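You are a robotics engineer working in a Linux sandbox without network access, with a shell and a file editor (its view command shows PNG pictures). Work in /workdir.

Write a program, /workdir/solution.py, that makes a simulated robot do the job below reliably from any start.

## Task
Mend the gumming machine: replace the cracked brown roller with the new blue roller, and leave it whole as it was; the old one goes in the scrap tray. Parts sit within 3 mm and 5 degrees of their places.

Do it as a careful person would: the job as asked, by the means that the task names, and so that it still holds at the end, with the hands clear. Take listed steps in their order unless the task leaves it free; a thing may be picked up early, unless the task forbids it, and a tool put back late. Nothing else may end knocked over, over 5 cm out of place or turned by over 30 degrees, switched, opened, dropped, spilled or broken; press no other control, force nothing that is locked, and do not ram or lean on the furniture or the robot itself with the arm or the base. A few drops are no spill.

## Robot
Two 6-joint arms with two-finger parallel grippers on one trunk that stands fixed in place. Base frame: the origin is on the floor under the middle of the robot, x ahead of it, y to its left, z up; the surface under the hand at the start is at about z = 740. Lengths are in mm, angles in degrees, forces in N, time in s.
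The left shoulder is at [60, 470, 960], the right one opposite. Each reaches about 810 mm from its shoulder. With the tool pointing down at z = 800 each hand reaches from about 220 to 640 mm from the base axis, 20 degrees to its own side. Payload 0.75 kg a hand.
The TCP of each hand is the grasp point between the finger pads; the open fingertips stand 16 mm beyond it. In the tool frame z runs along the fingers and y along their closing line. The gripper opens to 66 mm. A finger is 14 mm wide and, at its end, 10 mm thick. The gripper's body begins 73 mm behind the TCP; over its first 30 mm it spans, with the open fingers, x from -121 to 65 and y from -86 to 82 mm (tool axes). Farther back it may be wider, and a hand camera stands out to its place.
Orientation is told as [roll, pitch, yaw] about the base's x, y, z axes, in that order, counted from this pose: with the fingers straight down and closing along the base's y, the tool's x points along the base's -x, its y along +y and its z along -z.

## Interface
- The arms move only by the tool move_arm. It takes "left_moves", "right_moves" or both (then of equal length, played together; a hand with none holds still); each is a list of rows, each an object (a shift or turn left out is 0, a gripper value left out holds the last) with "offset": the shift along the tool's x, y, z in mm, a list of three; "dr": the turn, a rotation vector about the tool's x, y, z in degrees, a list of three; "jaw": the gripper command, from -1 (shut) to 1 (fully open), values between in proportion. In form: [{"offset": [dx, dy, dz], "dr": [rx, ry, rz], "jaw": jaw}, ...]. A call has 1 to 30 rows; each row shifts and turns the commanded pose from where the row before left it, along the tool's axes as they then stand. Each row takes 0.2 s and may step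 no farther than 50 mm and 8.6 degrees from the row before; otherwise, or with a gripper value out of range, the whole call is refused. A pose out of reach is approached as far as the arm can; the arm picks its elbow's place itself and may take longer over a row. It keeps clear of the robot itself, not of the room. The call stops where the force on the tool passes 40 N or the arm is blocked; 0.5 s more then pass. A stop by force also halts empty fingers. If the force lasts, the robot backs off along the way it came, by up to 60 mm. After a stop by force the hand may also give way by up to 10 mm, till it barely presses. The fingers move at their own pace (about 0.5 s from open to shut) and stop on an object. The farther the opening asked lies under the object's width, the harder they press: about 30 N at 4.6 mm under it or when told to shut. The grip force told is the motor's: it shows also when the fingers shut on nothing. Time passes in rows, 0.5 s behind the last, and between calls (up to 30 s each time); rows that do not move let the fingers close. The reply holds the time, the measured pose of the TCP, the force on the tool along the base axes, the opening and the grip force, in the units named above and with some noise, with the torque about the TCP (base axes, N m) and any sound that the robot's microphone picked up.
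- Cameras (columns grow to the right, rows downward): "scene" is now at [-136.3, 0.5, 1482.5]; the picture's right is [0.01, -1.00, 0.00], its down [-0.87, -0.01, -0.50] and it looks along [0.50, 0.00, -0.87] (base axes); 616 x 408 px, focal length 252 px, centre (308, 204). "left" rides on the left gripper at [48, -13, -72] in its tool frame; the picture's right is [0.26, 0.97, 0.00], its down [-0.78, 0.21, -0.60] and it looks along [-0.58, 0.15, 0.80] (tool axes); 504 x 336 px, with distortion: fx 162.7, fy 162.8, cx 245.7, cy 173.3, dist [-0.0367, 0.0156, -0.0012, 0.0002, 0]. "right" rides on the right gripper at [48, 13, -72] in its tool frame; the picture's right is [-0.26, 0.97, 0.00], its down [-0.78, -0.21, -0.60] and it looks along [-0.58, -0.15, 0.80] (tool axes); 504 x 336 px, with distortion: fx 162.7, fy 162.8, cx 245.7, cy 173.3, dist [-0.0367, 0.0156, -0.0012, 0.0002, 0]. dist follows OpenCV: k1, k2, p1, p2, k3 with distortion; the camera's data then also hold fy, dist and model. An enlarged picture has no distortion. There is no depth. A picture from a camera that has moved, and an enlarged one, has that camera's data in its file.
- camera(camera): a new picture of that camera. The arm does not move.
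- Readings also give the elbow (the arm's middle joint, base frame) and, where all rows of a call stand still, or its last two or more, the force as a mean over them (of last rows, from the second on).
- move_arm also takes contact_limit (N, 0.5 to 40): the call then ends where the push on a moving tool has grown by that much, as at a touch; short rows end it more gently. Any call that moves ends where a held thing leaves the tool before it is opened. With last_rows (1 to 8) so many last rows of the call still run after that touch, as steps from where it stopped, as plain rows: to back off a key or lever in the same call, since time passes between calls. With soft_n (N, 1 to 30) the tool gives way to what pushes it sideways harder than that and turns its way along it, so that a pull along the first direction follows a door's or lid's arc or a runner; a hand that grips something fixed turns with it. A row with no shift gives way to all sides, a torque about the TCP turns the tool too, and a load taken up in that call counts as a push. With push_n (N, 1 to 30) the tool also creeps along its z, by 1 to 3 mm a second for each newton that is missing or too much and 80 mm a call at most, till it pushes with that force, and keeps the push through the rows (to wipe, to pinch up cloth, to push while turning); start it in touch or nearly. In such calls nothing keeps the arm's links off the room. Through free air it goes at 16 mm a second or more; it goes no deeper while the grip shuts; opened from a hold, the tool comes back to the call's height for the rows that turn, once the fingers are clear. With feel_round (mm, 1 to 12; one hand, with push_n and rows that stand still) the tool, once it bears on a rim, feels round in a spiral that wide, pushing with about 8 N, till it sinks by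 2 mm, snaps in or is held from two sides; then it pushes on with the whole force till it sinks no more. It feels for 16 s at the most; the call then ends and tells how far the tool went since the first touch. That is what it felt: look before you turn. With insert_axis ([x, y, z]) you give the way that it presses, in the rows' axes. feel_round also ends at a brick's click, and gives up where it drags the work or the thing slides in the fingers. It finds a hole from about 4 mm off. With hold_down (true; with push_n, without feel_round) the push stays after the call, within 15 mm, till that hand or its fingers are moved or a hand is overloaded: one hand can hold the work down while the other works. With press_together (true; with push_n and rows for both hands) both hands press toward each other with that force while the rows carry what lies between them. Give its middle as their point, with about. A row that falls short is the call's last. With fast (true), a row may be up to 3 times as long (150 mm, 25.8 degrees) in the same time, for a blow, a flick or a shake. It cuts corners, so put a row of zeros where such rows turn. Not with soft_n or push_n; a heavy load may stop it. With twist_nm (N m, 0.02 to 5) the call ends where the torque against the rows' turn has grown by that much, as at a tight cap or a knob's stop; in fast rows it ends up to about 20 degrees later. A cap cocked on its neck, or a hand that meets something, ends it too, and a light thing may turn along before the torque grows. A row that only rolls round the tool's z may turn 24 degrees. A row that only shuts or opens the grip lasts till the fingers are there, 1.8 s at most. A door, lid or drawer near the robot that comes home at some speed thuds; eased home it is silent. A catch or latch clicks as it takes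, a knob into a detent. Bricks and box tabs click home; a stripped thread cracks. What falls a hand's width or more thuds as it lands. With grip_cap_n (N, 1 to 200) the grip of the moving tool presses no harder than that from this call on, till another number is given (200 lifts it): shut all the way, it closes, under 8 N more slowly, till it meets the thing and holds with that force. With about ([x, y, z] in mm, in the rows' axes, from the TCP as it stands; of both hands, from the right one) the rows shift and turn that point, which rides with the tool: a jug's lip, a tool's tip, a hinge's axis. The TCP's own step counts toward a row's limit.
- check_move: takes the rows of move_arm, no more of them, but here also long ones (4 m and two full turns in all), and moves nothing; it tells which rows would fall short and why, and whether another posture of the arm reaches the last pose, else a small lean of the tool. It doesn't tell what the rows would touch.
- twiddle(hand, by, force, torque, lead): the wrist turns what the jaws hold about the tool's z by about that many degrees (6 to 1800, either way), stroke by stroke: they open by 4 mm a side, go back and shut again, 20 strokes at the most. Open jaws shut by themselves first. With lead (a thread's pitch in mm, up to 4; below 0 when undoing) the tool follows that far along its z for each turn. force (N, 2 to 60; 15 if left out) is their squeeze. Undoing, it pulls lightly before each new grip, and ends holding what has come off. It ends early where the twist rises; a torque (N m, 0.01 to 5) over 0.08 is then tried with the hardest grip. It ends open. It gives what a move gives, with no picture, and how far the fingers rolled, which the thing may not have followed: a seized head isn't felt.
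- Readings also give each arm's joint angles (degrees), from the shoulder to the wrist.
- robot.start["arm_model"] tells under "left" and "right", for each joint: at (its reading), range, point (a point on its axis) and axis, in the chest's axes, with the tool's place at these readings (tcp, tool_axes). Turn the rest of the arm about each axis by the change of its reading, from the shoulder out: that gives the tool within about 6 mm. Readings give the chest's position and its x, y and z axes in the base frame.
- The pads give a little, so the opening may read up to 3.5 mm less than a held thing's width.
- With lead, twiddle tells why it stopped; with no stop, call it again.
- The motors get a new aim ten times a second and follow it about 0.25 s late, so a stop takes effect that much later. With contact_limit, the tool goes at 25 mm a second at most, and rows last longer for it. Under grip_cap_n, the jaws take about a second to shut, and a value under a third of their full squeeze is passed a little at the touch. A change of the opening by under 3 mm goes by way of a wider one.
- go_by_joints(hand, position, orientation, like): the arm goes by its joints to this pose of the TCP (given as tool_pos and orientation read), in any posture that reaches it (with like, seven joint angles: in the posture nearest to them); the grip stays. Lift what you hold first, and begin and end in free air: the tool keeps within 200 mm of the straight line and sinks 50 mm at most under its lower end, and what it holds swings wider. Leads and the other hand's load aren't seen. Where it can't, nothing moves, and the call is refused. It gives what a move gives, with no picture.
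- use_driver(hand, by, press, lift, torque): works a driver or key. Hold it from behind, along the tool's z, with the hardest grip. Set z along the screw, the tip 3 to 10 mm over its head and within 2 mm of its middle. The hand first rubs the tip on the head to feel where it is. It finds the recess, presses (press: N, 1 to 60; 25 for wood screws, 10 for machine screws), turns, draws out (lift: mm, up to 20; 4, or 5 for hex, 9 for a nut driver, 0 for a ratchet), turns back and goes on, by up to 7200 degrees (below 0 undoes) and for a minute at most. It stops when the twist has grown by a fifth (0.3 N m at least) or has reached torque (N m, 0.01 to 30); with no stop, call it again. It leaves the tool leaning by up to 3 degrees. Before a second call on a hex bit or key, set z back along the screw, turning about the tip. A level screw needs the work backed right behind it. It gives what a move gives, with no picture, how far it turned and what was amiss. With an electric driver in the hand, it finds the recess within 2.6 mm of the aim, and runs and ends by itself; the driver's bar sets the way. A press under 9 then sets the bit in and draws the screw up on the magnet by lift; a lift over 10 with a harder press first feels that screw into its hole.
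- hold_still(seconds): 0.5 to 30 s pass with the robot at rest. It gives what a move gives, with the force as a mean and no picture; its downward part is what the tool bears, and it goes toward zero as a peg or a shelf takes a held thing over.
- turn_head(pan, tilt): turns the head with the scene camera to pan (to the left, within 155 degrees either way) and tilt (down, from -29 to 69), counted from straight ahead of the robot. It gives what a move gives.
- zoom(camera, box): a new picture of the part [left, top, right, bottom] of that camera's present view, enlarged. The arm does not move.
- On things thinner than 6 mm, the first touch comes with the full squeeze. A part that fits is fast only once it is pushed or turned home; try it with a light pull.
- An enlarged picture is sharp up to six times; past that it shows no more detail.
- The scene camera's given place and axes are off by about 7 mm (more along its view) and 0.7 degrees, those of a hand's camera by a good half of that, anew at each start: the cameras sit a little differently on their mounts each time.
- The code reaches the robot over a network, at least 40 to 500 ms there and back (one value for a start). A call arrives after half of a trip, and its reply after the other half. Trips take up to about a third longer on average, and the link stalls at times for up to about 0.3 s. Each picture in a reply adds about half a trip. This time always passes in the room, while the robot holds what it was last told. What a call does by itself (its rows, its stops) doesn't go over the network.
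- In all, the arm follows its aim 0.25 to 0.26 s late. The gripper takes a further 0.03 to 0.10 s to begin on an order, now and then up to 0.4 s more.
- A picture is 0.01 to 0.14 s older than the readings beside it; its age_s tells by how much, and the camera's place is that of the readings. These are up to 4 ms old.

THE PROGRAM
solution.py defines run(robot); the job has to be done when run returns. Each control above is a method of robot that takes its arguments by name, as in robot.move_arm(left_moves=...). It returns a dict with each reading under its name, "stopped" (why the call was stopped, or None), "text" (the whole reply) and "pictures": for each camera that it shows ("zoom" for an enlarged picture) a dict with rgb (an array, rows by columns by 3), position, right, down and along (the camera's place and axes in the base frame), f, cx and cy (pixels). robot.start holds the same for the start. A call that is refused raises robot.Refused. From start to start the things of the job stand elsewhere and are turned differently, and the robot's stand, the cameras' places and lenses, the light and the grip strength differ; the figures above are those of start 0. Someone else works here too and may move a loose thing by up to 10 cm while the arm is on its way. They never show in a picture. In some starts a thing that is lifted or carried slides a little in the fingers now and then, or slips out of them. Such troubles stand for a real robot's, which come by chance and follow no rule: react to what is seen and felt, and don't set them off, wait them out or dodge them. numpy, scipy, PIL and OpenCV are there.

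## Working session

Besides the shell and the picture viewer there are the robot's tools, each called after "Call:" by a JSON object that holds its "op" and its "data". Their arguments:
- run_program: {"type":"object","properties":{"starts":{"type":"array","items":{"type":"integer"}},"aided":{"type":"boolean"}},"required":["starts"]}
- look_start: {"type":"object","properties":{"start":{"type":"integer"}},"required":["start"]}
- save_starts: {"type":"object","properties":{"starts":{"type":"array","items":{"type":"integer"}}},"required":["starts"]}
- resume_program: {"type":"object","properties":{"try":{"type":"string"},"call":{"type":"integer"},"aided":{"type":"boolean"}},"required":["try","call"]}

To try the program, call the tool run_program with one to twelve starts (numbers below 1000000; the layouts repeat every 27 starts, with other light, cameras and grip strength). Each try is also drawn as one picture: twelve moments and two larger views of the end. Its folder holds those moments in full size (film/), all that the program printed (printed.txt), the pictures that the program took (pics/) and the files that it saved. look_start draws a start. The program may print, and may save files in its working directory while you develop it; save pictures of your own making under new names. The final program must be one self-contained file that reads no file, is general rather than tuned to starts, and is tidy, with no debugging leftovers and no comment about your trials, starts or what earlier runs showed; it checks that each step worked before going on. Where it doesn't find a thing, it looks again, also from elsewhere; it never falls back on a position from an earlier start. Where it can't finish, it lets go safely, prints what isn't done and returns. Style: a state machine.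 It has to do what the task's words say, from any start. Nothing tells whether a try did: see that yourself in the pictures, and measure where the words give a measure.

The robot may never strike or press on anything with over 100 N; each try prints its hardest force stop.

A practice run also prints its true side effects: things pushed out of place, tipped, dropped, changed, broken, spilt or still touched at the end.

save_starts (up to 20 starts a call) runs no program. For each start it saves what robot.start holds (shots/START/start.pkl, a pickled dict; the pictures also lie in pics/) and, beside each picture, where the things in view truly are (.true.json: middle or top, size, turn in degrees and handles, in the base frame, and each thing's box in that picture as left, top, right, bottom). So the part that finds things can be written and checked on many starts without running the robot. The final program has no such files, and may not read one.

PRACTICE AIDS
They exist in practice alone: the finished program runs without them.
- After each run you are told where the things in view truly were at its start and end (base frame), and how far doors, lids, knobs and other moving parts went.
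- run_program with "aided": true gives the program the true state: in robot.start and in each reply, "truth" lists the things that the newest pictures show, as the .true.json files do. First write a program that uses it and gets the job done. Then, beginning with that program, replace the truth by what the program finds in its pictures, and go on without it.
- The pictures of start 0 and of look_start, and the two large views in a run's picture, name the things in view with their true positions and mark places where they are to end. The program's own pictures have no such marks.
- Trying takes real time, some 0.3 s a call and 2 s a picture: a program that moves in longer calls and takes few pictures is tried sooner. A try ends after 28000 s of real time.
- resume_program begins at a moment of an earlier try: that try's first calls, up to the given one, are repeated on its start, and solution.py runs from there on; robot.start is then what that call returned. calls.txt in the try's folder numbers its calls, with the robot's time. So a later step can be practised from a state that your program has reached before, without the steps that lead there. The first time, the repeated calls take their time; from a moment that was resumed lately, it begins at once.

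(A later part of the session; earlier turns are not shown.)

```bash
cd /workdir/dev; ls -la; wc -l p*.py; cat mk.sh; cat p1_geometry.py p2_shapes.py p3_models.py
```

```text
total 260
drwxr-xr-x 3 agent agent  4096 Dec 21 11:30 .
drwxr-xr-x 7 agent agent  4096 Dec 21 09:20 ..
-rw-r--r-- 1 agent agent  1018 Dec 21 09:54 a12.py
-rw-r--r-- 1 agent agent   881 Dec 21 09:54 a13.py
-rw-r--r-- 1 agent agent  1448 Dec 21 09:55 a14.py
-rw-r--r-- 1 agent agent  1528 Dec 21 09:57 a15.py
-rw-r--r-- 1 agent agent   881 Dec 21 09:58 a16.py
-rw-r--r-- 1 agent agent  1149 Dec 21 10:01 a17.py
-rw-r--r-- 1 agent agent  1609 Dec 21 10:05 a18.py
-rw-r--r-- 1 agent agent  1383 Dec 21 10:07 a19.py
-rw-r--r-- 1 agent agent   870 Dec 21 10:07 a20.py
-rw-r--r-- 1 agent agent  1560 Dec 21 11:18 a21.py
-rw-r--r-- 1 agent agent   677 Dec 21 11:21 a22.py
-rw-r--r-- 1 agent agent  1377 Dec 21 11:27 a23.py
-rw-r--r-- 1 agent agent  2070 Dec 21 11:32 a24.py
-rw-r--r-- 1 agent agent   590 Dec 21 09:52 an11.py
-rw-r--r-- 1 agent agent  1650 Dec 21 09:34 an7.py
-rw-r--r-- 1 agent agent  4383 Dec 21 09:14 base.py
-rw-r--r-- 1 agent agent  1737 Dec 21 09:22 bundle.py
-rw-r--r-- 1 agent agent  5067 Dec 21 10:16 devlog.py
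-rw-r--r-- 1 agent agent  4302 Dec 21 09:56 exp10.py
-rw-r--r-- 1 agent agent   759 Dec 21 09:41 exp8.py
-rw-r--r-- 1 agent agent  1204 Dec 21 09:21 fit0.py
-rw-r--r-- 1 agent agent  2523 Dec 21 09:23 fit_finger.py
-rw-r--r-- 1 agent agent   745 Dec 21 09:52 fs.py
-rw-r--r-- 1 agent agent   851 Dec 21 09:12 kin.py
-rw-r--r-- 1 agent agent  1117 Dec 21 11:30 maps.py
-rwxr-xr-x 1 agent agent   225 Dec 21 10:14 mk.sh
-rw-r--r-- 1 agent agent  1783 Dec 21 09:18 models0.py
-rw-r--r-- 1 agent agent   896 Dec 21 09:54 off.py
-rw-r--r-- 1 agent agent   959 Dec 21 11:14 off2.py
drwxr-xr-x 2 agent agent  4096 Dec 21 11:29 old
-rw-r--r-- 1 agent agent  1634 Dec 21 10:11 p1_geometry.py
-rw-r--r-- 1 agent agent  5997 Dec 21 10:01 p2_shapes.py
-rw-r--r-- 1 agent agent  5689 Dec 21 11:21 p3_models.py
-rw-r--r-- 1 agent agent 15343 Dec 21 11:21 p4_vision.py
-rw-r--r-- 1 agent agent  7797 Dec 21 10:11 p5_arm.py
-rw-r--r-- 1 agent agent  6612 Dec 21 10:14 p6_hand.py
-rw-r--r-- 1 agent agent 20661 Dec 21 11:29 p7_world.py
-rw-r--r-- 1 agent agent 11389 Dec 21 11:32 p8_plan.py
-rw-r--r-- 1 agent agent 13762 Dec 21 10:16 p9_job.py
-rw-r--r-- 1 agent agent  1087 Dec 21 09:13 sheet.py
-rw-r--r-- 1 agent agent    23 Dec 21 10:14 stop_choose.py
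-rw-r--r-- 1 agent agent   770 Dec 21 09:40 top.py
-rw-r--r-- 1 agent agent  2104 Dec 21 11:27 util.py
   75 p1_geometry.py
  113 p2_shapes.py
  117 p3_models.py
  274 p4_vision.py
  161 p5_arm.py
  124 p6_hand.py
  363 p7_world.py
  186 p8_plan.py
  300 p9_job.py
 1713 total
#!/bin/sh
cd /workdir/dev; cat p1_geometry.py p2_shapes.py p3_models.py p4_vision.py p5_arm.py p6_hand.py p7_world.py p8_plan.py p9_job.py "$@" > ../solution.py; cd /tmp; python -c "exec(open('/workdir/solution.py').read())"
import itertools
from collections import namedtuple

import cv2
import numpy as np
from scipy import linalg, ndimage
from scipy.spatial.transform import Rotation

X, Y, Z = np.eye(3)


# ---------------------------------------------------------------- poses (4 x 4 matrices, mm and degrees)

def unit(v):
    v = np.asarray(v, float)
    return v / np.maximum(np.linalg.norm(v, axis=-1, keepdims=True), 1e-12)


def turn(rotvec):
    return cv2.Rodrigues(np.radians(np.asarray(rotvec, float)))[0]


def rotvec(R):
    return Rotation.from_matrix(R[:3, :3]).as_rotvec(degrees=True)


def pose(p=(0, 0, 0), R=np.eye(3)):
    T = np.eye(4)
    T[:3, :3], T[:3, 3] = R, p
    return T


def step(x):
    """The pose for three shifts and a rotation vector."""
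    return pose(x[:3], turn(x[3:6]))


def unstep(T):
    return np.r_[T[:3, 3], rotvec(T)]


def inv(T):
    return pose(-T[:3, :3].T @ T[:3, 3], T[:3, :3].T)


def apply(T, points):
    return np.asarray(points, float) @ T[:3, :3].T + T[:3, 3]


def shifted(T, shift):
    T = T.copy()
    T[..., :3, 3] += shift
    return T


def gap(A, B):
    """The shift and the turn from one pose to another, in the base's axes."""
    return np.r_[B[:3, 3] - A[:3, 3], rotvec(B[:3, :3] @ A[:3, :3].T)]


def bridged(A, gap_):
    return pose(A[:3, 3] + gap_[:3], turn(gap_[3:6]) @ A[:3, :3])


def flat(x, y, z, yaw):
    return pose((x, y, z), turn(Z * yaw))


def yaw_of(T):
    """The heading of a thing whose length lies along its y."""
    return float(np.degrees(np.arctan2(-T[0, 1], T[1, 1])))


def wrap(angle, period=360):
    return (angle + period / 2) % period - period / 2


# ---------------------------------------------------------------- shapes

class Solid:
    """A convex piece of one material: its bounding planes, and its edges as
    (end, end, rounding, normal of one face, normal of the other, faces meet in a visible crease)."""

    def __init__(self, material, normals, offsets, edges, corners):
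        self.material, self.edges, self.corners = material, edges, np.array(corners, float)
        self.normals, self.offsets = np.array(normals, float), np.array(offsets, float)


def loft(material, low, high, rounding=0.0):
    """The convex solid between two outlines with the same number of corners."""
    low, high = np.array(low, float), np.array(high, float)
    count, middle = len(low), (low.mean(0) + high.mean(0)) / 2
    anchors = np.vstack([low, low[0], high[0]])
    normals = unit(np.vstack([np.cross(np.roll(low, -1, 0) - low, high - low),
                              *[np.cross(ring[1] - ring[0], ring[2] - ring[1]) for ring in (low, high)]]))
    normals *= np.sign(np.sum(normals * (anchors - middle), 1, keepdims=True))
    offsets = np.sum(normals * anchors, 1)

    def corner(side, end):
        faces = [(side - 1) % count, side % count, count + end]
        return np.linalg.solve(normals[faces], offsets[faces] - rounding)

    edges = []
    for i in range(count):
        edges.append((corner(i, 0), corner(i, 1), rounding, normals[i], normals[(i - 1) % count], True))
        edges += [(corner(i, end), corner(i + 1, end), rounding, normals[i], normals[count + end], True)
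                  for end in (0, 1)]
    return Solid(material, normals, offsets, edges, [*low, *high])


def prism(material, outline, y0, y1, rounding=0.0):
    """A convex outline in x and z, drawn out along y."""
    return loft(material, *[[(x, y, z) for x, z in outline] for y in (y0, y1)], rounding)


def box(material, x0, x1, y0, y1, z0, z1, rounding=0.0):
    return prism(material, [(x0, z0), (x1, z0), (x1, z1), (x0, z1)], y0, y1, rounding)


def cylinder(material, radius, y0, y1, rounding=0.0):
    """A cylinder round the y axis."""
    y0, y1 = sorted((y0, y1))
    angles = np.arange(16) * np.pi / 8
    spokes = np.c_[np.cos(angles), 0 * angles, np.sin(angles)]
    edges = [(Y * (y0 + 2), Y * (y1 - 2), radius, side * Y, 0 * Y, False) for side in (1, -1)]
    for a, b in zip(spokes, np.roll(spokes, -1, 0)):
        reach = (radius - rounding) * 1.015
        for y, face in ((y0 + rounding, -Y), (y1 - rounding, Y)):
            edges.append((a * reach + Y * y, b * reach + Y * y, rounding, unit(a + b), face, False))
    return Solid(material, [*spokes, -Y, Y], [*[radius * 0.985] * 16, -y0, y1], edges,
                 [*(spokes * radius + Y * y0), *(spokes * radius + Y * y1)])


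class Shape:
    """Solids that move as one, with points spread along their edges."""

    def __init__(self, solids, spacing=5.0):
        self.solids = solids
        self.corners = np.vstack([s.corners for s in solids])
        rows, self.material = [], []
        for solid in solids:
            for a, b, rounding, n1, n2, crease in solid.edges:
                length = np.linalg.norm(b - a)
                count = int(np.ceil(length / spacing))
                for t in (np.arange(count) + 0.5) / count:
                    rows.append([*(a + t * (b - a)), *unit(b - a), *n1, *n2, rounding, length / count, crease])
                    self.material.append(solid.material)
        rows = np.array(rows).reshape(-1, 15)
        self.point, self.tangent, self.n1, self.n2 = np.split(rows[:, :12], 4, 1)
        self.rounding, self.length, self.crease = rows[:, 12], rows[:, 13], rows[:, 14] > 0
        self.material = np.array(self.material)
        self.seam = np.zeros(len(rows), bool)
        for solid in solids:
            def inside(a, b):
                return np.all((self.point + 0.2 * (a * self.n1 + b * self.n2)) @ solid.normals.T < solid.offsets, 1)
            self.seam |= (self.material == solid.material) & self.crease & (inside(1, -1) | inside(-1, 1)) & ~inside(1, 1)

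    def outline(self, eye):
        """Edge points as they show from the eye: which ones, where, their outward direction, and
        whether they lie on the solid's outline (else on a crease)."""
        sight = eye - self.point
        round_ = ~self.n2.any(1)
        across = unit(np.cross(self.tangent, sight))
        toward = sight - self.tangent * np.sum(sight * self.tangent, 1, keepdims=True)
        front1, front2 = np.sum(self.n1 * sight, 1) > 0, np.sum(self.n2 * sight, 1) > 0
        rim = round_ | (front1 != front2)
        side = np.where(round_, self.n1[:, 1], np.sum(across * (self.n1 + self.n2), 1))
        across *= np.where(side < 0, -1, 1)[:, None]
        sine = np.minimum(self.rounding / np.linalg.norm(toward, axis=1), 0.99)[:, None]
        bulge = np.where(rim[:, None], across * np.sqrt(1 - sine ** 2) + unit(toward) * sine, unit(self.n1 + self.n2))
        shown = np.flatnonzero((rim | (front1 & front2 & self.crease)) & ~self.seam)
        return shown, (self.point + bulge * self.rounding[:, None])[shown], across[shown], rim[shown]

    def hits(self, eye, rays):
        """For each ray from the eye: how far along it the shape is met (inf if not), and the material there."""
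        nearest, material = np.full(len(rays), np.inf), np.full(len(rays), '', 'U8')
        for solid in self.solids:
            rate = rays @ solid.normals.T
            rate[np.abs(rate) < 1e-9] = 1e-9
            t = (solid.offsets - solid.normals @ eye) / rate
            enter, leave = np.where(rate < 0, t, -np.inf).max(1), np.where(rate > 0, t, np.inf).min(1)
            met = (enter < leave) & (enter > 0) & (enter < nearest)
            nearest[met], material[met] = enter[met], solid.material
        return nearest, material

    def distance(self, points):
        """A lower bound on how far each point lies outside the shape."""
        return np.min([(points @ s.normals.T - s.offsets).max(-1) for s in self.solids], 0)


# ---------------------------------------------------------------- the things of the job (each with its length along y)

BOTH = (1, -1)
POST_TOP = 130.0
NOTCHES = (-75, 0, 75)


def machine():
    pan = box('metal', -47, 47, -94, 94, 6, 20)
    pan.edges = []
    solids = [box('green', -55, 55, -139.5, 139.5, 0, 6, 0.8), pan]
    post = [(11.75, 6), (32, 6), (32, POST_TOP - 4), (28, POST_TOP), (12.75, POST_TOP), (11.75, POST_TOP - 1)]
    for end in BOTH:
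        solids.append(box('green', -8.75, 8.75, end * 97, end * 113, 6, 38))
        for side in BOTH:
            solids.append(prism('green', [(side * x, z) for x, z in post], end * 97, end * 113))
            solids.append(box('green', side * 8.75, side * 11.75, end * 97, end * 113, 6, 104))
    return Shape(solids)


def roller(material, radius):
    solids = [cylinder(material, radius, -89.5, 89.5, 1.5)]
    for end in BOTH:
        solids += [cylinder('chrome', 11.5, end * 89.5, end * 93), cylinder('brass', 8, end * 93, end * 113),
                   cylinder('metal', 5, end * 113, end * 120)]
    return Shape(solids)


def pipe():
    solids = [cylinder('white', 9, -91.5, 91.5)]
    for end in BOTH:
        solids += [box('white', -14, 14, end * 91.5, end * 95.5, -9, 9), box('white', -11, 11, end * 97, end * 113, -9, 9)]
    return Shape(solids)


def cap():
    return Shape([box('red', -19, 19, -12, 12, -4, 12, 2.5), box('red', -11.3, 11.3, -7, 7, -12, -4)], 3)


def roller_rest():
    solids = [box('wood', -115, 115, -85, 85, 0, 8)]
    for side, end in itertools.product(BOTH, BOTH):
        for block in ((4.5, 70.5, 59, 16), (79.5, 115, 115, 91)):
            solids.append(prism('wood', [(side * x, z) for x, z in zip(block, (8, 8, 21, 21))], end * 54, end * 66))
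    return Shape(solids)


def tray():
    floor, walls = box('yellow', -61, 61, -141, 141, 0, 4), []
    for side in BOTH:
        walls += [box('yellow', side * 60, side * 63, -133, 133, 0, 33.5), box('yellow', -53, 53, side * 140, side * 143, 0, 33.5)]
    floor.edges = []
    for wall in walls:
        wall.edges = [e for e in wall.edges if np.linalg.norm(e[0] - e[1]) > 50 and np.any(np.abs(e[0][:2]) > (62, 142))]
    return Shape([floor, *walls])


SHAPES = {'machine': machine(), 'tray': tray(), 'rest': roller_rest(), 'brown roller': roller('brown', 18),
          'blue roller': roller('blue', 18), 'steel roller': roller('metal', 15), 'pipe': pipe(),
          'left cap': cap(), 'right cap': cap()}

# A part's kind, its place in the machine, its width between the pads, its middle's height over its foot, its weight.
Part = namedtuple('Part', 'kind seat width foot weight')
PARTS = {'brown roller': Part('roller', pose((0, 0, 46)), 36, 18, 2.5),
         'blue roller': Part('roller', pose((0, 0, 46)), 36, 18, 2.5),
         'steel roller': Part('roller', pose((0, 0, 79)), 30, 15, 4.5),
         'pipe': Part('pipe', pose((0, 0, 113)), 18, 9, 0.5),
         'left cap': Part('cap', pose((0, 105, 134)), 38, 12, 0.1),
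         'right cap': Part('cap', pose((0, -105, 134)), 38, 12, 0.1)}


def grid(xs, ys, zs):
    return np.array(list(itertools.product(xs, ys, zs)), float)


def marks(name):
    """What tells a thing from afar: materials, each with its weight, points that show it and points beside that don't."""
    if name == 'machine':
        return [('red', 0.5, grid([0], (-105, 105), [140]), grid((-50, 50), (-140, -70, 70, 140), [140])),
                ('green', 0.5, np.vstack([grid([-32], (-105, 105), (30, 70, 110)), grid([-45], (-127, 127), [6])]),
                 np.vstack([grid([-75], (-120, 0, 120), [0]), grid([-40], (-160, 160), [0])]))]
    if name in ('tray', 'rest'):
        material, x, y, z = ('yellow', 65, 145, 20) if name == 'tray' else ('wood', 115, 85, 8)
        xs, ys = np.linspace(15 - x, x - 15, 4), np.linspace(15 - y, y - 15, 4)
        return [(material, 1, grid(xs, ys, [z]), np.vstack([grid((-x - 22, x + 22), ys, [z]), grid(xs, (-y - 22, y + 22), [z])]))]
    if PARTS[name].kind == 'cap':
        return [('red', 1, grid((-8, 8), (-3, 3), [4]), np.vstack([grid((-34, 34), [0], [4]), grid((-14, 14), (-28, 28), [4])]))]
    ys, beside = np.linspace(-78, 78, 7), PARTS[name].width * 0.6 + 10
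    material = SHAPES[name].solids[0].material.replace('metal', 'white')
    body = (material, 0.7, grid([0], ys, [0]), np.vstack([grid((-beside, beside), ys, [0]), grid((-3, 3), (-132, 132), [0])]))
    bushes = ('brass', 0.3, grid([0], (-103, 103), [0]), grid((-22, 22), (-103, 103), [0]))
    return [body] if name == 'pipe' else [body, bushes]


def finger_tip(side):
    """The last 30 mm of a finger as the hand's camera sees it; its pad lies at y = 0."""
    tip = loft('black', [(8, 0, 15.7), (-1.9, 0, 15.7), (-1.9, side * 1.5, 15.7), (8, side * 1.5, 15.7)],
               [(14, side * 3, -14), (-12.5, side * 3, -14), (-12.5, side * 15, -14), (14, side * 15, -14)])
    tip.edges = [(*edge[:5], False) for edge in tip.edges if max(edge[0][2], edge[1][2]) > 0]
    return Shape([tip], 1.0)


def finger(side):
    return Shape([finger_tip(side).solids[0],
                  loft('black', [(14, side * 3, -14), (-12.5, side * 3, -14), (-12.5, side * 15, -14), (14, side * 15, -14)],
                       [(26, side * 12, -73), (-26, side * 12, -73), (-26, side * 45, -73), (26, side * 45, -73)])])


def gripper_body(sign):
    return Shape([box('black', -28, 28, -86, 86, -102, -73), box('black', -121, -28, -24, 24, -135, -80),
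                  box('black', 42, 66, sign * 13 - 11, sign * 13 + 11, -90, -68), box('black', -32, 32, -32, 32, -230, -102)])


FINGERS = {side: finger(side) for side in BOTH}
BODIES = {'left': gripper_body(-1), 'right': gripper_body(1)}
```

```bash
cd /workdir/dev; cat p4_vision.py p5_arm.py
```

```text
# ---------------------------------------------------------------- pictures

def ramp(value, zero, one):
    return np.clip((value - zero) / (one - zero), 0, 1)


def tones(rgb):
    """Redness, yellowness and log brightness of colours that are given relative to the bench's."""
    log = np.log(np.maximum(rgb, 0) + 0.03)
    return log[..., 0] - log[..., 1], log[..., 1] - log[..., 2], log.mean(-1)


def likeness(material, rgb):
    """How well colours (relative to the bench's) suit a material, from 0 to 1."""
    red, yellow, light = tones(rgb)
    lit = ramp(light, -1.7, -1.35)
    if material == 'red':
        return ramp(red, 0.35, 0.7) * ramp(yellow, 0.6, 0.4)
    if material == 'blue':
        return ramp(red, -0.2, -0.4) * ramp(yellow, -0.3, -0.5) * ramp(light, -2.2, -1.9)
    if material == 'green':
        return ramp(red, -0.10, -0.18) * ramp(yellow, -0.42, -0.3) * lit
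    if material == 'yellow':
        return ramp(yellow, 0.5, 0.9) * ramp(light, -1.3, -1.0)
    if material == 'brass':
        return ramp(yellow, 0.2, 0.5) * ramp(red, 0.7, 0.5)
    if material == 'wood':
        return ramp(yellow, 0.08, 0.18) * ramp(yellow, 0.7, 0.5) * ramp(red, 0.5, 0.35) * lit
    if material == 'brown':
        return ramp(red + yellow, 0.0, 0.2) * ramp(light, -0.35, -0.6) * ramp(red, 0.7, 0.5) * ramp(yellow, 0.9, 0.7)
    if material == 'black':
        return ramp(light, -0.95, -1.3) * ramp(np.hypot(red + 0.05, yellow + 0.1), 0.3, 0.18)
    pale = ramp(np.hypot(red + 0.04, yellow + 0.06), 0.3, 0.15)
    if material == 'white':
        return pale * ramp(red + yellow, 0.02, -0.13) * ramp(red, -0.19, -0.13) * ramp(light, -1.3, -0.9)
    return pale * lit


class View:
    """A picture with its lens, its colours taken relative to the bench's."""

    def __init__(self, picture, camera, bench):
        self.camera = camera
        rgb = picture['rgb'] / np.asarray(bench)
        glare = (ramp(picture['rgb'].max(2), 240, 254) * ramp(rgb.min(2), 0.9, 1.0) * ramp(rgb[..., 2] / rgb.max(2).clip(0.1), 0.85, 0.95)
                 * ramp(rgb[..., 2], 1.1, 1.25))[..., None]
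        self.rgb = ((1 - glare) * rgb + glare * rgb[..., 2:] * (0.84, 0.9, 1)).astype(np.float32)
        self.size = np.array(self.rgb.shape[1::-1])
        self.f = np.array([picture['f'], picture.get('fy', picture['f'])])
        self.centre = np.array([picture['cx'], picture['cy']]) - 0.5
        self.dist = picture.get('dist', np.zeros(5))
        u, _, vt = np.linalg.svd(np.c_[picture['right'], picture['down'], picture['along']])
        self.told = pose(picture['position'], u @ vt)

    def pixels(self, points):
        """Where points in the camera's frame show."""
        depth = np.maximum(points[..., 2], 1.0)
        x, y = points[..., 0] / depth, points[..., 1] / depth
        if np.any(self.dist):
            k1, k2, p1, p2 = self.dist[:4]
            r2 = np.minimum(x * x + y * y, 4.0)
            gain = 1 + k1 * r2 + k2 * r2 * r2
            x, y = x * gain + 2 * p1 * x * y + p2 * (r2 + 2 * x * x), y * gain + p1 * (r2 + 2 * y * y) + 2 * p2 * x * y
        return np.stack([x, y], -1) * self.f + self.centre

    def inside(self, pixels, margin=3):
        return np.all((pixels >= margin) & (pixels <= self.size - 1 - margin), -1)


def sample(image, pixels):
    """The image's values at an array of pixel places."""
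    spots = pixels.reshape(-1, 2).astype(np.float32)
    padded = np.zeros((-(-len(spots) // 1024) * 1024, 2), np.float32)
    padded[:len(spots)] = spots
    values = cv2.remap(image, padded.reshape(-1, 1024, 2), None, cv2.INTER_LINEAR, borderMode=cv2.BORDER_REPLICATE)
    return values.reshape(len(padded), -1)[:len(spots)].reshape(pixels.shape[:-1] + image.shape[2:])


# ---------------------------------------------------------------- fitting models to pictures

COLOURED = ('red', 'blue', 'green', 'yellow', 'brass', 'wood', 'brown', 'black')


class Edges:
    """The edge points of some shapes that a view should show, and how they move with a fit's unknowns."""

    def __init__(self, view, shapes, fitted, frames, nudged):
        self.view = view
        to_camera = inv(frames[view.camera])
        found = []
        for name in fitted:
            shape, T = shapes[name], to_camera @ frames[name]
            index, point, outward, rim = shape.outline(inv(T)[:3, 3])
            place = apply(T, point)
            keep = (place[:, 2] > 15) & view.inside(view.pixels(place))
            index, point, place = index[keep], point[keep], place[keep]
            rates = [(apply(inv(other[view.camera]) @ other[name], point) - place) / 1e-3 for other in nudged]
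            found.append((place, outward[keep] @ T[:3, :3].T, shape.tangent[index] @ T[:3, :3].T, rim[keep],
                          shape.material[index], shape.length[index], np.full(len(index), name, 'U16'),
                          np.stack(rates, -1)))
        place, outward, tangent, rim, material, length, owner, rate = map(np.concatenate, zip(*found))
        gap = outward * np.maximum(place[:, 2:] / view.f[0], 0.8)
        rays = np.vstack([place - gap, place + gap])
        reach, seen = np.full(len(rays), np.inf), np.full(len(rays), '', 'U8')
        for name, shape in shapes.items():
            T = inv(frames[name]) @ frames[view.camera]
            t, what = shape.hits(T[:3, 3], rays @ T[:3, :3].T)
            seen = np.where(t < reach, what, seen)
            reach = np.minimum(t, reach)
        ahead = ((1 - reach) * np.linalg.norm(rays, axis=1)).reshape(2, -1)
        within, beyond = seen.reshape(2, -1)
        keep = (within == material) & (ahead[0] < 7) & (ahead[1] < 3)
        keep &= ~(rim & (beyond == material) & (ahead[1] > -4))
        pixel = view.pixels(place)
        run = (view.pixels(place + 0.1 * tangent) - pixel) * 10 * length[:, None]
        keep &= np.linalg.norm(run, axis=1) > 0.7
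        normal = unit(run) @ [[0, 1], [-1, 0]]
        normal *= np.where(np.sum((view.pixels(place + 0.1 * outward) - pixel) * normal, 1) < 0, -1, 1)[:, None]
        self.place, self.rate, self.pixel = place[keep], rate[keep], pixel[keep]
        self.normal, self.run = normal[keep], run[keep]
        self.material, self.beyond, self.owner = material[keep], beyond[keep], owner[keep]
        self.weight = np.clip(np.linalg.norm(self.run, axis=1) / 6, 0.2, 1)
        self.contrasted = (self.material != self.beyond) & np.isin(self.material, (*COLOURED, 'white'))
        moved = view.pixels(self.place[:, None] + 1e-3 * self.rate.transpose(0, 2, 1)) - self.pixel[:, None]
        self.slope = np.einsum('nkc,nc->nk', moved, self.normal) / 1e-3
        self.spread = np.linalg.norm(moved, axis=2) / 1e-3

    def rough_scores(self, changes, blur):
        """For each change of the unknowns: how well coloured outlines meet the picture, blurred by so many pixels."""
        scores = np.zeros(len(changes))
        for material in set(self.material[self.contrasted]):
            index = np.flatnonzero(self.contrasted & (self.material == material))
            index = index[::-(-len(index) // 150)]
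            share = self.weight[self.contrasted & (self.material == material)].sum() ** 0.5
            pixel = self.view.pixels(self.place[index] + np.einsum('nck,pk->pnc', self.rate[index], changes))
            chance = cv2.GaussianBlur(likeness(material, self.view.rgb).astype(np.float32), (0, 0), blur * 0.6)
            gap = self.normal[index] * blur
            gain = (sample(chance, pixel - gap) - sample(chance, pixel + gap)) * self.view.inside(pixel, 0)
            scores += gain @ self.weight[index] * share / self.weight[index].sum()
        return scores

    def evidence(self, reach):
        """Offsets along each point's normal, in pixels, and how much like its edge the picture looks at each."""
        pitch = np.maximum(reach / 20, 0.5)[:, None]
        offsets = np.arange(-26, 27) * pitch
        line = self.pixel[:, None] + offsets[..., None] * self.normal[:, None]
        run = self.run * np.minimum(1, 12 / np.linalg.norm(self.run, axis=1, keepdims=True))
        colour = sum(sample(self.view.rgb, line + share * run[:, None]) for share in (-0.4, -0.2, 0, 0.2, 0.4)) / 5
        rise = ndimage.gaussian_filter1d(colour, 1.5, axis=1, order=1)
        level = ndimage.gaussian_filter1d(colour.mean(2), 4, axis=1) + 0.3
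        contrast = np.linalg.norm(rise, axis=2) * 5 / level
        inner, outer = np.roll(colour, 4, 1), np.roll(colour, -4, 1)
        suits = np.ones_like(contrast)
        for material in set(self.material):
            rows = self.material == material
            within = likeness(material, inner[rows])
            without = likeness(material, outer[rows])
            same = (self.beyond[rows] == material)[:, None]
            if material in COLOURED:
                suits[rows] = np.where(same, 0.5 * within * without, np.clip(1.5 * (within - without), 0, 1))
            elif material == 'white':
                suits[rows] = 0.4 * likeness('metal', inner[rows]) + 0.6 * np.clip(1.5 * (within - without), 0, 1)
            else:
                suits[rows] = 0.7 * within
            if material != 'black':
                suits[rows] *= 1 - 0.8 * likeness('black', outer[rows])
        for material in set(self.beyond) & set(COLOURED):
            rows = (self.beyond == material) & (self.material != material)
            suits[rows] *= 0.4 + 0.6 * likeness(material, outer[rows])
        valid = self.view.inside(line, 2) & (np.abs(offsets) <= np.maximum(reach, 2)[:, None])
        self.hidden = (self.material != 'black') & (likeness('black', inner[:, 26]) > 0.5)
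        return offsets, contrast * valid, contrast / (contrast + 0.12) * suits * valid

    def matches(self, reach):
        """The best edge near each point: its offset in pixels and its quality."""
        offsets, contrast, score = self.evidence(reach)
        left, right = np.roll(contrast, 1, 1), np.roll(contrast, -1, 1)
        peak = (contrast >= left) & (contrast > right) & (left > 0) & (right > 0)
        near = np.exp(-0.5 * (offsets / np.maximum(0.6 * reach, 1.5)[:, None]) ** 2)
        best = np.argmax(score * peak * near, 1)
        at = np.arange(len(best)), best
        shift = 0.5 * (left[at] - right[at]) / np.minimum(left[at] - 2 * contrast[at] + right[at], -1e-9)
        return offsets[at] + np.clip(shift, -0.5, 0.5) * (offsets[:, 1] - offsets[:, 0]), (score * peak)[at]


class Fit:
    """Fits unknowns x (each with a prior spread about 0) so that the shapes meet the views.
    place(x) gives the pose of each shape and each camera by name; shapes that aren't fitted only hide others."""

    def __init__(self, views, shapes, fitted, place, spread, rough=True, seed=0):
        self.views, self.shapes, self.fitted = views, shapes, fitted
        self.spread = np.asarray(spread, float)
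        self.place = lambda u: place(u * self.spread)
        self.u = np.zeros(len(self.spread))
        self.random = np.random.default_rng(seed)
        scatter = np.eye(len(self.u))
        if rough:
            scatter = self.search_colours(scatter)
        self.search_edges(scatter)
        self.refine()
        self.x = self.u * self.spread
        self.frames = place(self.x)
        self.score = sum(self.support[name] * self.count[name] for name in fitted) / (sum(self.count.values()) + 2)

    def edges(self):
        frames = self.place(self.u)
        nudged = [self.place(self.u + 1e-3 * d) for d in np.eye(len(self.u))]
        sets = [Edges(view, self.shapes, self.fitted, frames, nudged) for view in self.views]
        return [e for e in sets if len(e.pixel)]

    def anneal(self, score, scatter, mean, count=400):
        """One round of a random search: the mean and scatter of the best changes tried."""
        tried = mean + self.random.standard_normal((count, len(self.u))) @ scatter.T
        tried[0] = mean
        value = score(tried)
        value -= 0.01 * np.ptp(value) * np.sum((self.u + tried) ** 2, 1) / np.sqrt(len(self.u))
        best = tried[np.argsort(-value)[:count // 12]]
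        centre = np.average(best, 0, np.linspace(1, 0.1, len(best)))
        return centre, np.linalg.cholesky(0.65 * np.cov(best.T).reshape(len(mean), -1) + 0.35 * scatter @ scatter.T)

    def search_colours(self, scatter):
        scatter = scatter * 1.3
        for _ in range(3):
            sets, mean = self.edges(), np.zeros(len(self.u))
            for _ in range(4):
                blurs = [np.clip(0.6 * np.median(np.linalg.norm(e.slope @ scatter, axis=1)), 1.5, 14) for e in sets]
                mean, scatter = self.anneal(
                    lambda tried: sum((e.rough_scores(tried, b) for e, b in zip(sets, blurs)), np.zeros(len(tried))),
                    scatter, mean)
            self.u = self.u + mean
        return np.linalg.cholesky(2 * scatter @ scatter.T + 0.01 * np.eye(len(self.u)))

    def search_edges(self, scatter):
        sets, mean = self.edges(), np.zeros(len(self.u))
        if not sets:
            return
        slope, weight = np.vstack([e.slope for e in sets]), np.concatenate([e.weight for e in sets])
        reach = np.clip(3 * np.linalg.norm(slope @ scatter, axis=1), 4, 40)
        parts = np.split(reach, np.cumsum([len(e.pixel) for e in sets])[:-1])
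        offsets, _, table = map(np.vstack, zip(*[e.evidence(r) for e, r in zip(sets, parts)]))
        pitch, rows = offsets[:, 1] - offsets[:, 0], np.arange(len(table))
        for blur in (4, 4, 3, 3, 2, 2, 1.5, 1.5, 1, 1, 1, 1):
            soft = ndimage.gaussian_filter1d(table, blur, axis=1, mode='constant')

            def score(tried):
                return soft[rows, np.clip(np.rint(tried @ slope.T / pitch).astype(int) + 26, 0, 52)] @ weight
            mean, scatter = self.anneal(score, scatter, mean)
        self.u = self.u + mean

    def refine(self):
        self.information = np.eye(len(self.u))
        self.support, self.count = dict.fromkeys(self.fitted, 0.0), dict.fromkeys(self.fitted, 0.0)
        for width in (8, 5, 3.5):
            sets = self.sets = self.edges()
            if not sets:
                return
            offset, quality = map(np.concatenate, zip(*[e.matches(np.full(len(e.pixel), width)) for e in sets]))
            slope, weight = np.vstack([e.slope for e in sets]), np.concatenate([e.weight for e in sets])
            noise = np.concatenate([np.hypot(0.6, 0.25 * e.view.f[0] / e.place[:, 2]) for e in sets])
            change = np.zeros(len(self.u))
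            for scale in (width / 2, width / 3, 1.2, 1, 1):
                miss = (offset - slope @ change) / noise
                trust = weight * quality / (1 + (miss / scale) ** 2) ** 2 / noise ** 2 / 2
                self.information = slope.T @ (slope * trust[:, None]) + np.eye(len(self.u))
                change = np.linalg.solve(self.information, slope.T @ (trust * offset) - self.u)
            self.u = self.u + change
        self.miss, self.quality = offset - slope @ change, quality
        met = ramp(quality, 0.05, 0.3) * ramp(np.abs(self.miss) / noise, 3, 1.5)
        owner, shown = np.concatenate([e.owner for e in sets]), weight * ~np.concatenate([e.hidden for e in sets])
        for name in self.fitted:
            self.count[name] = float(shown[owner == name].sum())
            self.support[name] = float((met * shown)[owner == name].sum() / (self.count[name] + 2))


# ---------------------------------------------------------------- arms

UPPER_ARM, FOREARM, HAND = np.array([59.55, 0, 300]), 300.0, 199.7
POINTING_DOWN = np.diag([-1.0, 1, -1])
STICTION = np.array([0.33, 0.68, 0.52, 0.14, 0.2, 0.33])    # half the band in which each joint stays put
SAG = np.array([0, 0.35, 0.15, 0, 0, 0])                    # where the middle of that band lies
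JOLT = np.array([0.1, 0.11, 0.13, 0.16, 0.18, 0.16])        # how far off a joint comes to rest when it has moved
STIFFNESS = np.array([67, 230, 120, 60, 90, 10])            # N m per radian
LEVER = np.array([1, 1, 1, 0.8, 1.2, 1.6])                  # what a degree about each of the tool's axes counts, in mm


class Setback(Exception):
    """A step didn't work."""


class Kinematics:
    def __init__(self, side):
        self.sign = 1 if side == 'right' else -1
        self.shoulder = np.array([60.0, -470 * self.sign, 960])

    def forward(self, q):
        s = self.sign
        upper = turn(Z * s * q[0]) @ turn(Y * q[1])
        fore = upper @ turn(Y * q[2])
        R = fore @ turn(Z * s * q[3]) @ turn(Y * q[4]) @ turn(Z * s * q[5])
        return pose(self.shoulder + upper @ UPPER_ARM + FOREARM * fore[:, 2] + HAND * R[:, 2], R)

    def wrist(self, T):
        """From the shoulder to the wrist."""
        return T[..., :3, 3] - HAND * T[..., :3, 2] - self.shoulder

    def joints(self, T):
        """The joint angles for a pose, or for each of many."""
        (x, y, z), upper = np.moveaxis(self.wrist(T), -1, 0), np.linalg.norm(UPPER_ARM)
        bend = np.arccos(np.clip((x * x + y * y + z * z - upper ** 2 - FOREARM ** 2) / (2 * upper * FOREARM), -1, 1))
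        lift = np.arctan2(np.hypot(x, y), z) - np.arctan2(FOREARM * np.sin(bend), upper + FOREARM * np.cos(bend))
        waist, crank = np.arctan2(y, x), np.arctan2(UPPER_ARM[0], UPPER_ARM[2])
        cw, sw, cf, sf = np.cos(waist), np.sin(waist), np.cos(lift + bend), np.sin(lift + bend)
        fore = np.array([[cw * cf, sw * cf, -sf], [-sw, cw, 0 * cw], [cw * sf, sw * sf, cf]])
        M = np.einsum('ij...,...jk->ik...', fore, T[..., :3, :3])
        roll, pitch, spin = np.arctan2(M[1, 2], M[0, 2]), np.arccos(np.clip(M[2, 2], -1, 1)), np.arctan2(M[2, 1], -M[2, 0])
        return np.degrees(np.stack([self.sign * waist, lift - crank, bend + crank, self.sign * roll, pitch, self.sign * spin], -1))

    def within_reach(self, T, reach=600.0):
        w = self.wrist(T)
        return shifted(T, -unit(w) * max(0.0, np.linalg.norm(w) - reach))

    def give(self, q):
        """How many degrees each joint yields to a newton along the vertical."""
        levers = np.array([self.forward(q + d)[2, 3] - self.forward(q)[2, 3] for d in np.eye(6) * 0.1]) / np.radians(0.1)
        return np.degrees(levers / 1000 / STIFFNESS)


def rows_for(A, B, shift, angle):
    change = unstep(inv(A) @ B)
    return int(np.ceil(max(np.linalg.norm(change[:3]) / shift, np.linalg.norm(change[3:]) / angle, 0.01)))


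def between(A, B, share):
    return pose(A[:3, 3] + share * (B[:3, 3] - A[:3, 3]), A[:3, :3] @ turn(share * rotvec(inv(A) @ B)))


class Drive(Kinematics):
    """Moves one arm to poses as its motors read them, making up for the friction of its joints and for its load."""

    def __init__(self, robot, side):
        super().__init__(side)
        self.robot, self.side, self.heard = robot, side, []
        self.take(robot.start)
        self.aim, self.heading, self.sag, self.band = self.read, np.zeros(6), SAG.copy(), STICTION.copy()
        self.lift = 0.0

    def take(self, reply):
        side = self.side
        self.read = pose(reply[side + '_tool_pos'],
                         Rotation.from_euler('xyz', reply[side + '_orientation'], degrees=True).as_matrix() @ POINTING_DOWN)
        self.force, self.opening = np.array(reply[side + '_ft_force']), reply[side + '_opening']
        if reply.get('heard'):
            self.heard.append(str(reply['heard']))

    def send(self, aims, opening=None):
        """Plays aims, one to a row where the step allows it."""
        steps, last = [], self.aim
        for aim in aims:
            count = rows_for(last, aim, 48, 8.3)
            steps += [between(last, aim, (i + 1) / count) for i in range(count)]
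            last = aim
        for first in range(0, len(steps), 30):
            rows = []
            for aim in steps[first:first + 30]:
                change = unstep(inv(self.aim) @ aim)
                rows.append({'offset': change[:3].tolist(), 'dr': change[3:].tolist()})
                if opening is not None:
                    rows[-1]['jaw'] = float(np.clip(opening / 33 - 1, -1, 1))
                self.aim = aim
            reply = self.robot.move_arm(**{self.side + '_moves': rows})
            self.take(reply)
            if reply['stopped']:
                self.aim, self.heading = self.read, np.zeros(6)
                raise Setback(reply['stopped'])

    def offset(self, q):
        """How far beyond these joint angles the motors must aim to get there."""
        return self.heading * self.band - self.sag + (self.lift * self.give(q) if self.lift else 0)

    def aim_for(self, q):
        return self.within_reach(self.forward(q + self.offset(q)), 603.5)

    def learn(self, moved, gain):
        """Takes up what the joints that were driven have fallen short by."""
        q = self.joints(self.read)
        miss = np.clip((q + self.offset(q) - self.joints(self.aim)) * moved, -1, 1)
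        self.sag = self.sag + gain * miss
        self.band = np.clip(self.band - 0.12 * miss * self.heading, 0.5 * STICTION, 1.7 * STICTION)

    def run(self, path, pace=35.0, opening=None):
        """Goes through free air along straight lines through the poses, by so many mm a row."""
        q, last, aims = self.joints(self.read), self.read, []
        for goal in path:
            count = rows_for(last, goal, pace, pace / 5.5)
            for i in range(count):
                ahead = self.joints(self.within_reach(between(last, goal, (i + 1) / count)))
                moves = np.abs(ahead - q) > JOLT
                self.heading, q = np.where(moves, np.sign(ahead - q), self.heading), np.where(moves, ahead, q)
                aims.append(self.aim_for(q))
            last = goal
        self.send(aims, opening)
        self.learn(np.abs(self.heading) == 1, 0.5)

    def miss(self, goal):
        return unstep(inv(self.read) @ goal) * LEVER

    def nudge(self, goal, share=0.7, gain=0.2):
        """One small move toward a pose close by, with those joints alone that are worth moving."""
        q, miss = self.joints(self.read), self.miss(goal)
        slope = np.array([unstep(inv(self.read) @ self.forward(q + d)) for d in np.eye(6) * 0.1]).T * 10 * LEVER[:, None]
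        noise = np.sum(slope ** 2, 0) * JOLT ** 2
        best, change = np.inf, np.zeros(6)
        for moved in itertools.product((0, 1), repeat=6):
            if any(moved):
                tried = np.linalg.lstsq(slope * moved, miss, rcond=None)[0]
                cost = np.sum((miss - slope @ tried) ** 2) + noise @ moved
                if cost < best:
                    best, change = cost, tried * moved
        self.heading = np.where(change != 0, np.sign(change), 0.5 * np.sign(self.heading))
        self.send([self.aim_for(q + share * change)] * 2)
        self.learn(change != 0, gain)

    def settle(self, goal, within=1.2, tries=4):
        """Closes in on a pose."""
        for _ in range(tries):
            if np.linalg.norm(self.miss(goal)) < within:
                break
            self.nudge(goal)

    def relax(self, opening=None):
        """Lets the motors aim where the arm is, so that it presses on nothing."""
        self.heading = np.zeros(6)
        self.send([self.aim_for(self.joints(self.read))] * 2, opening)
```

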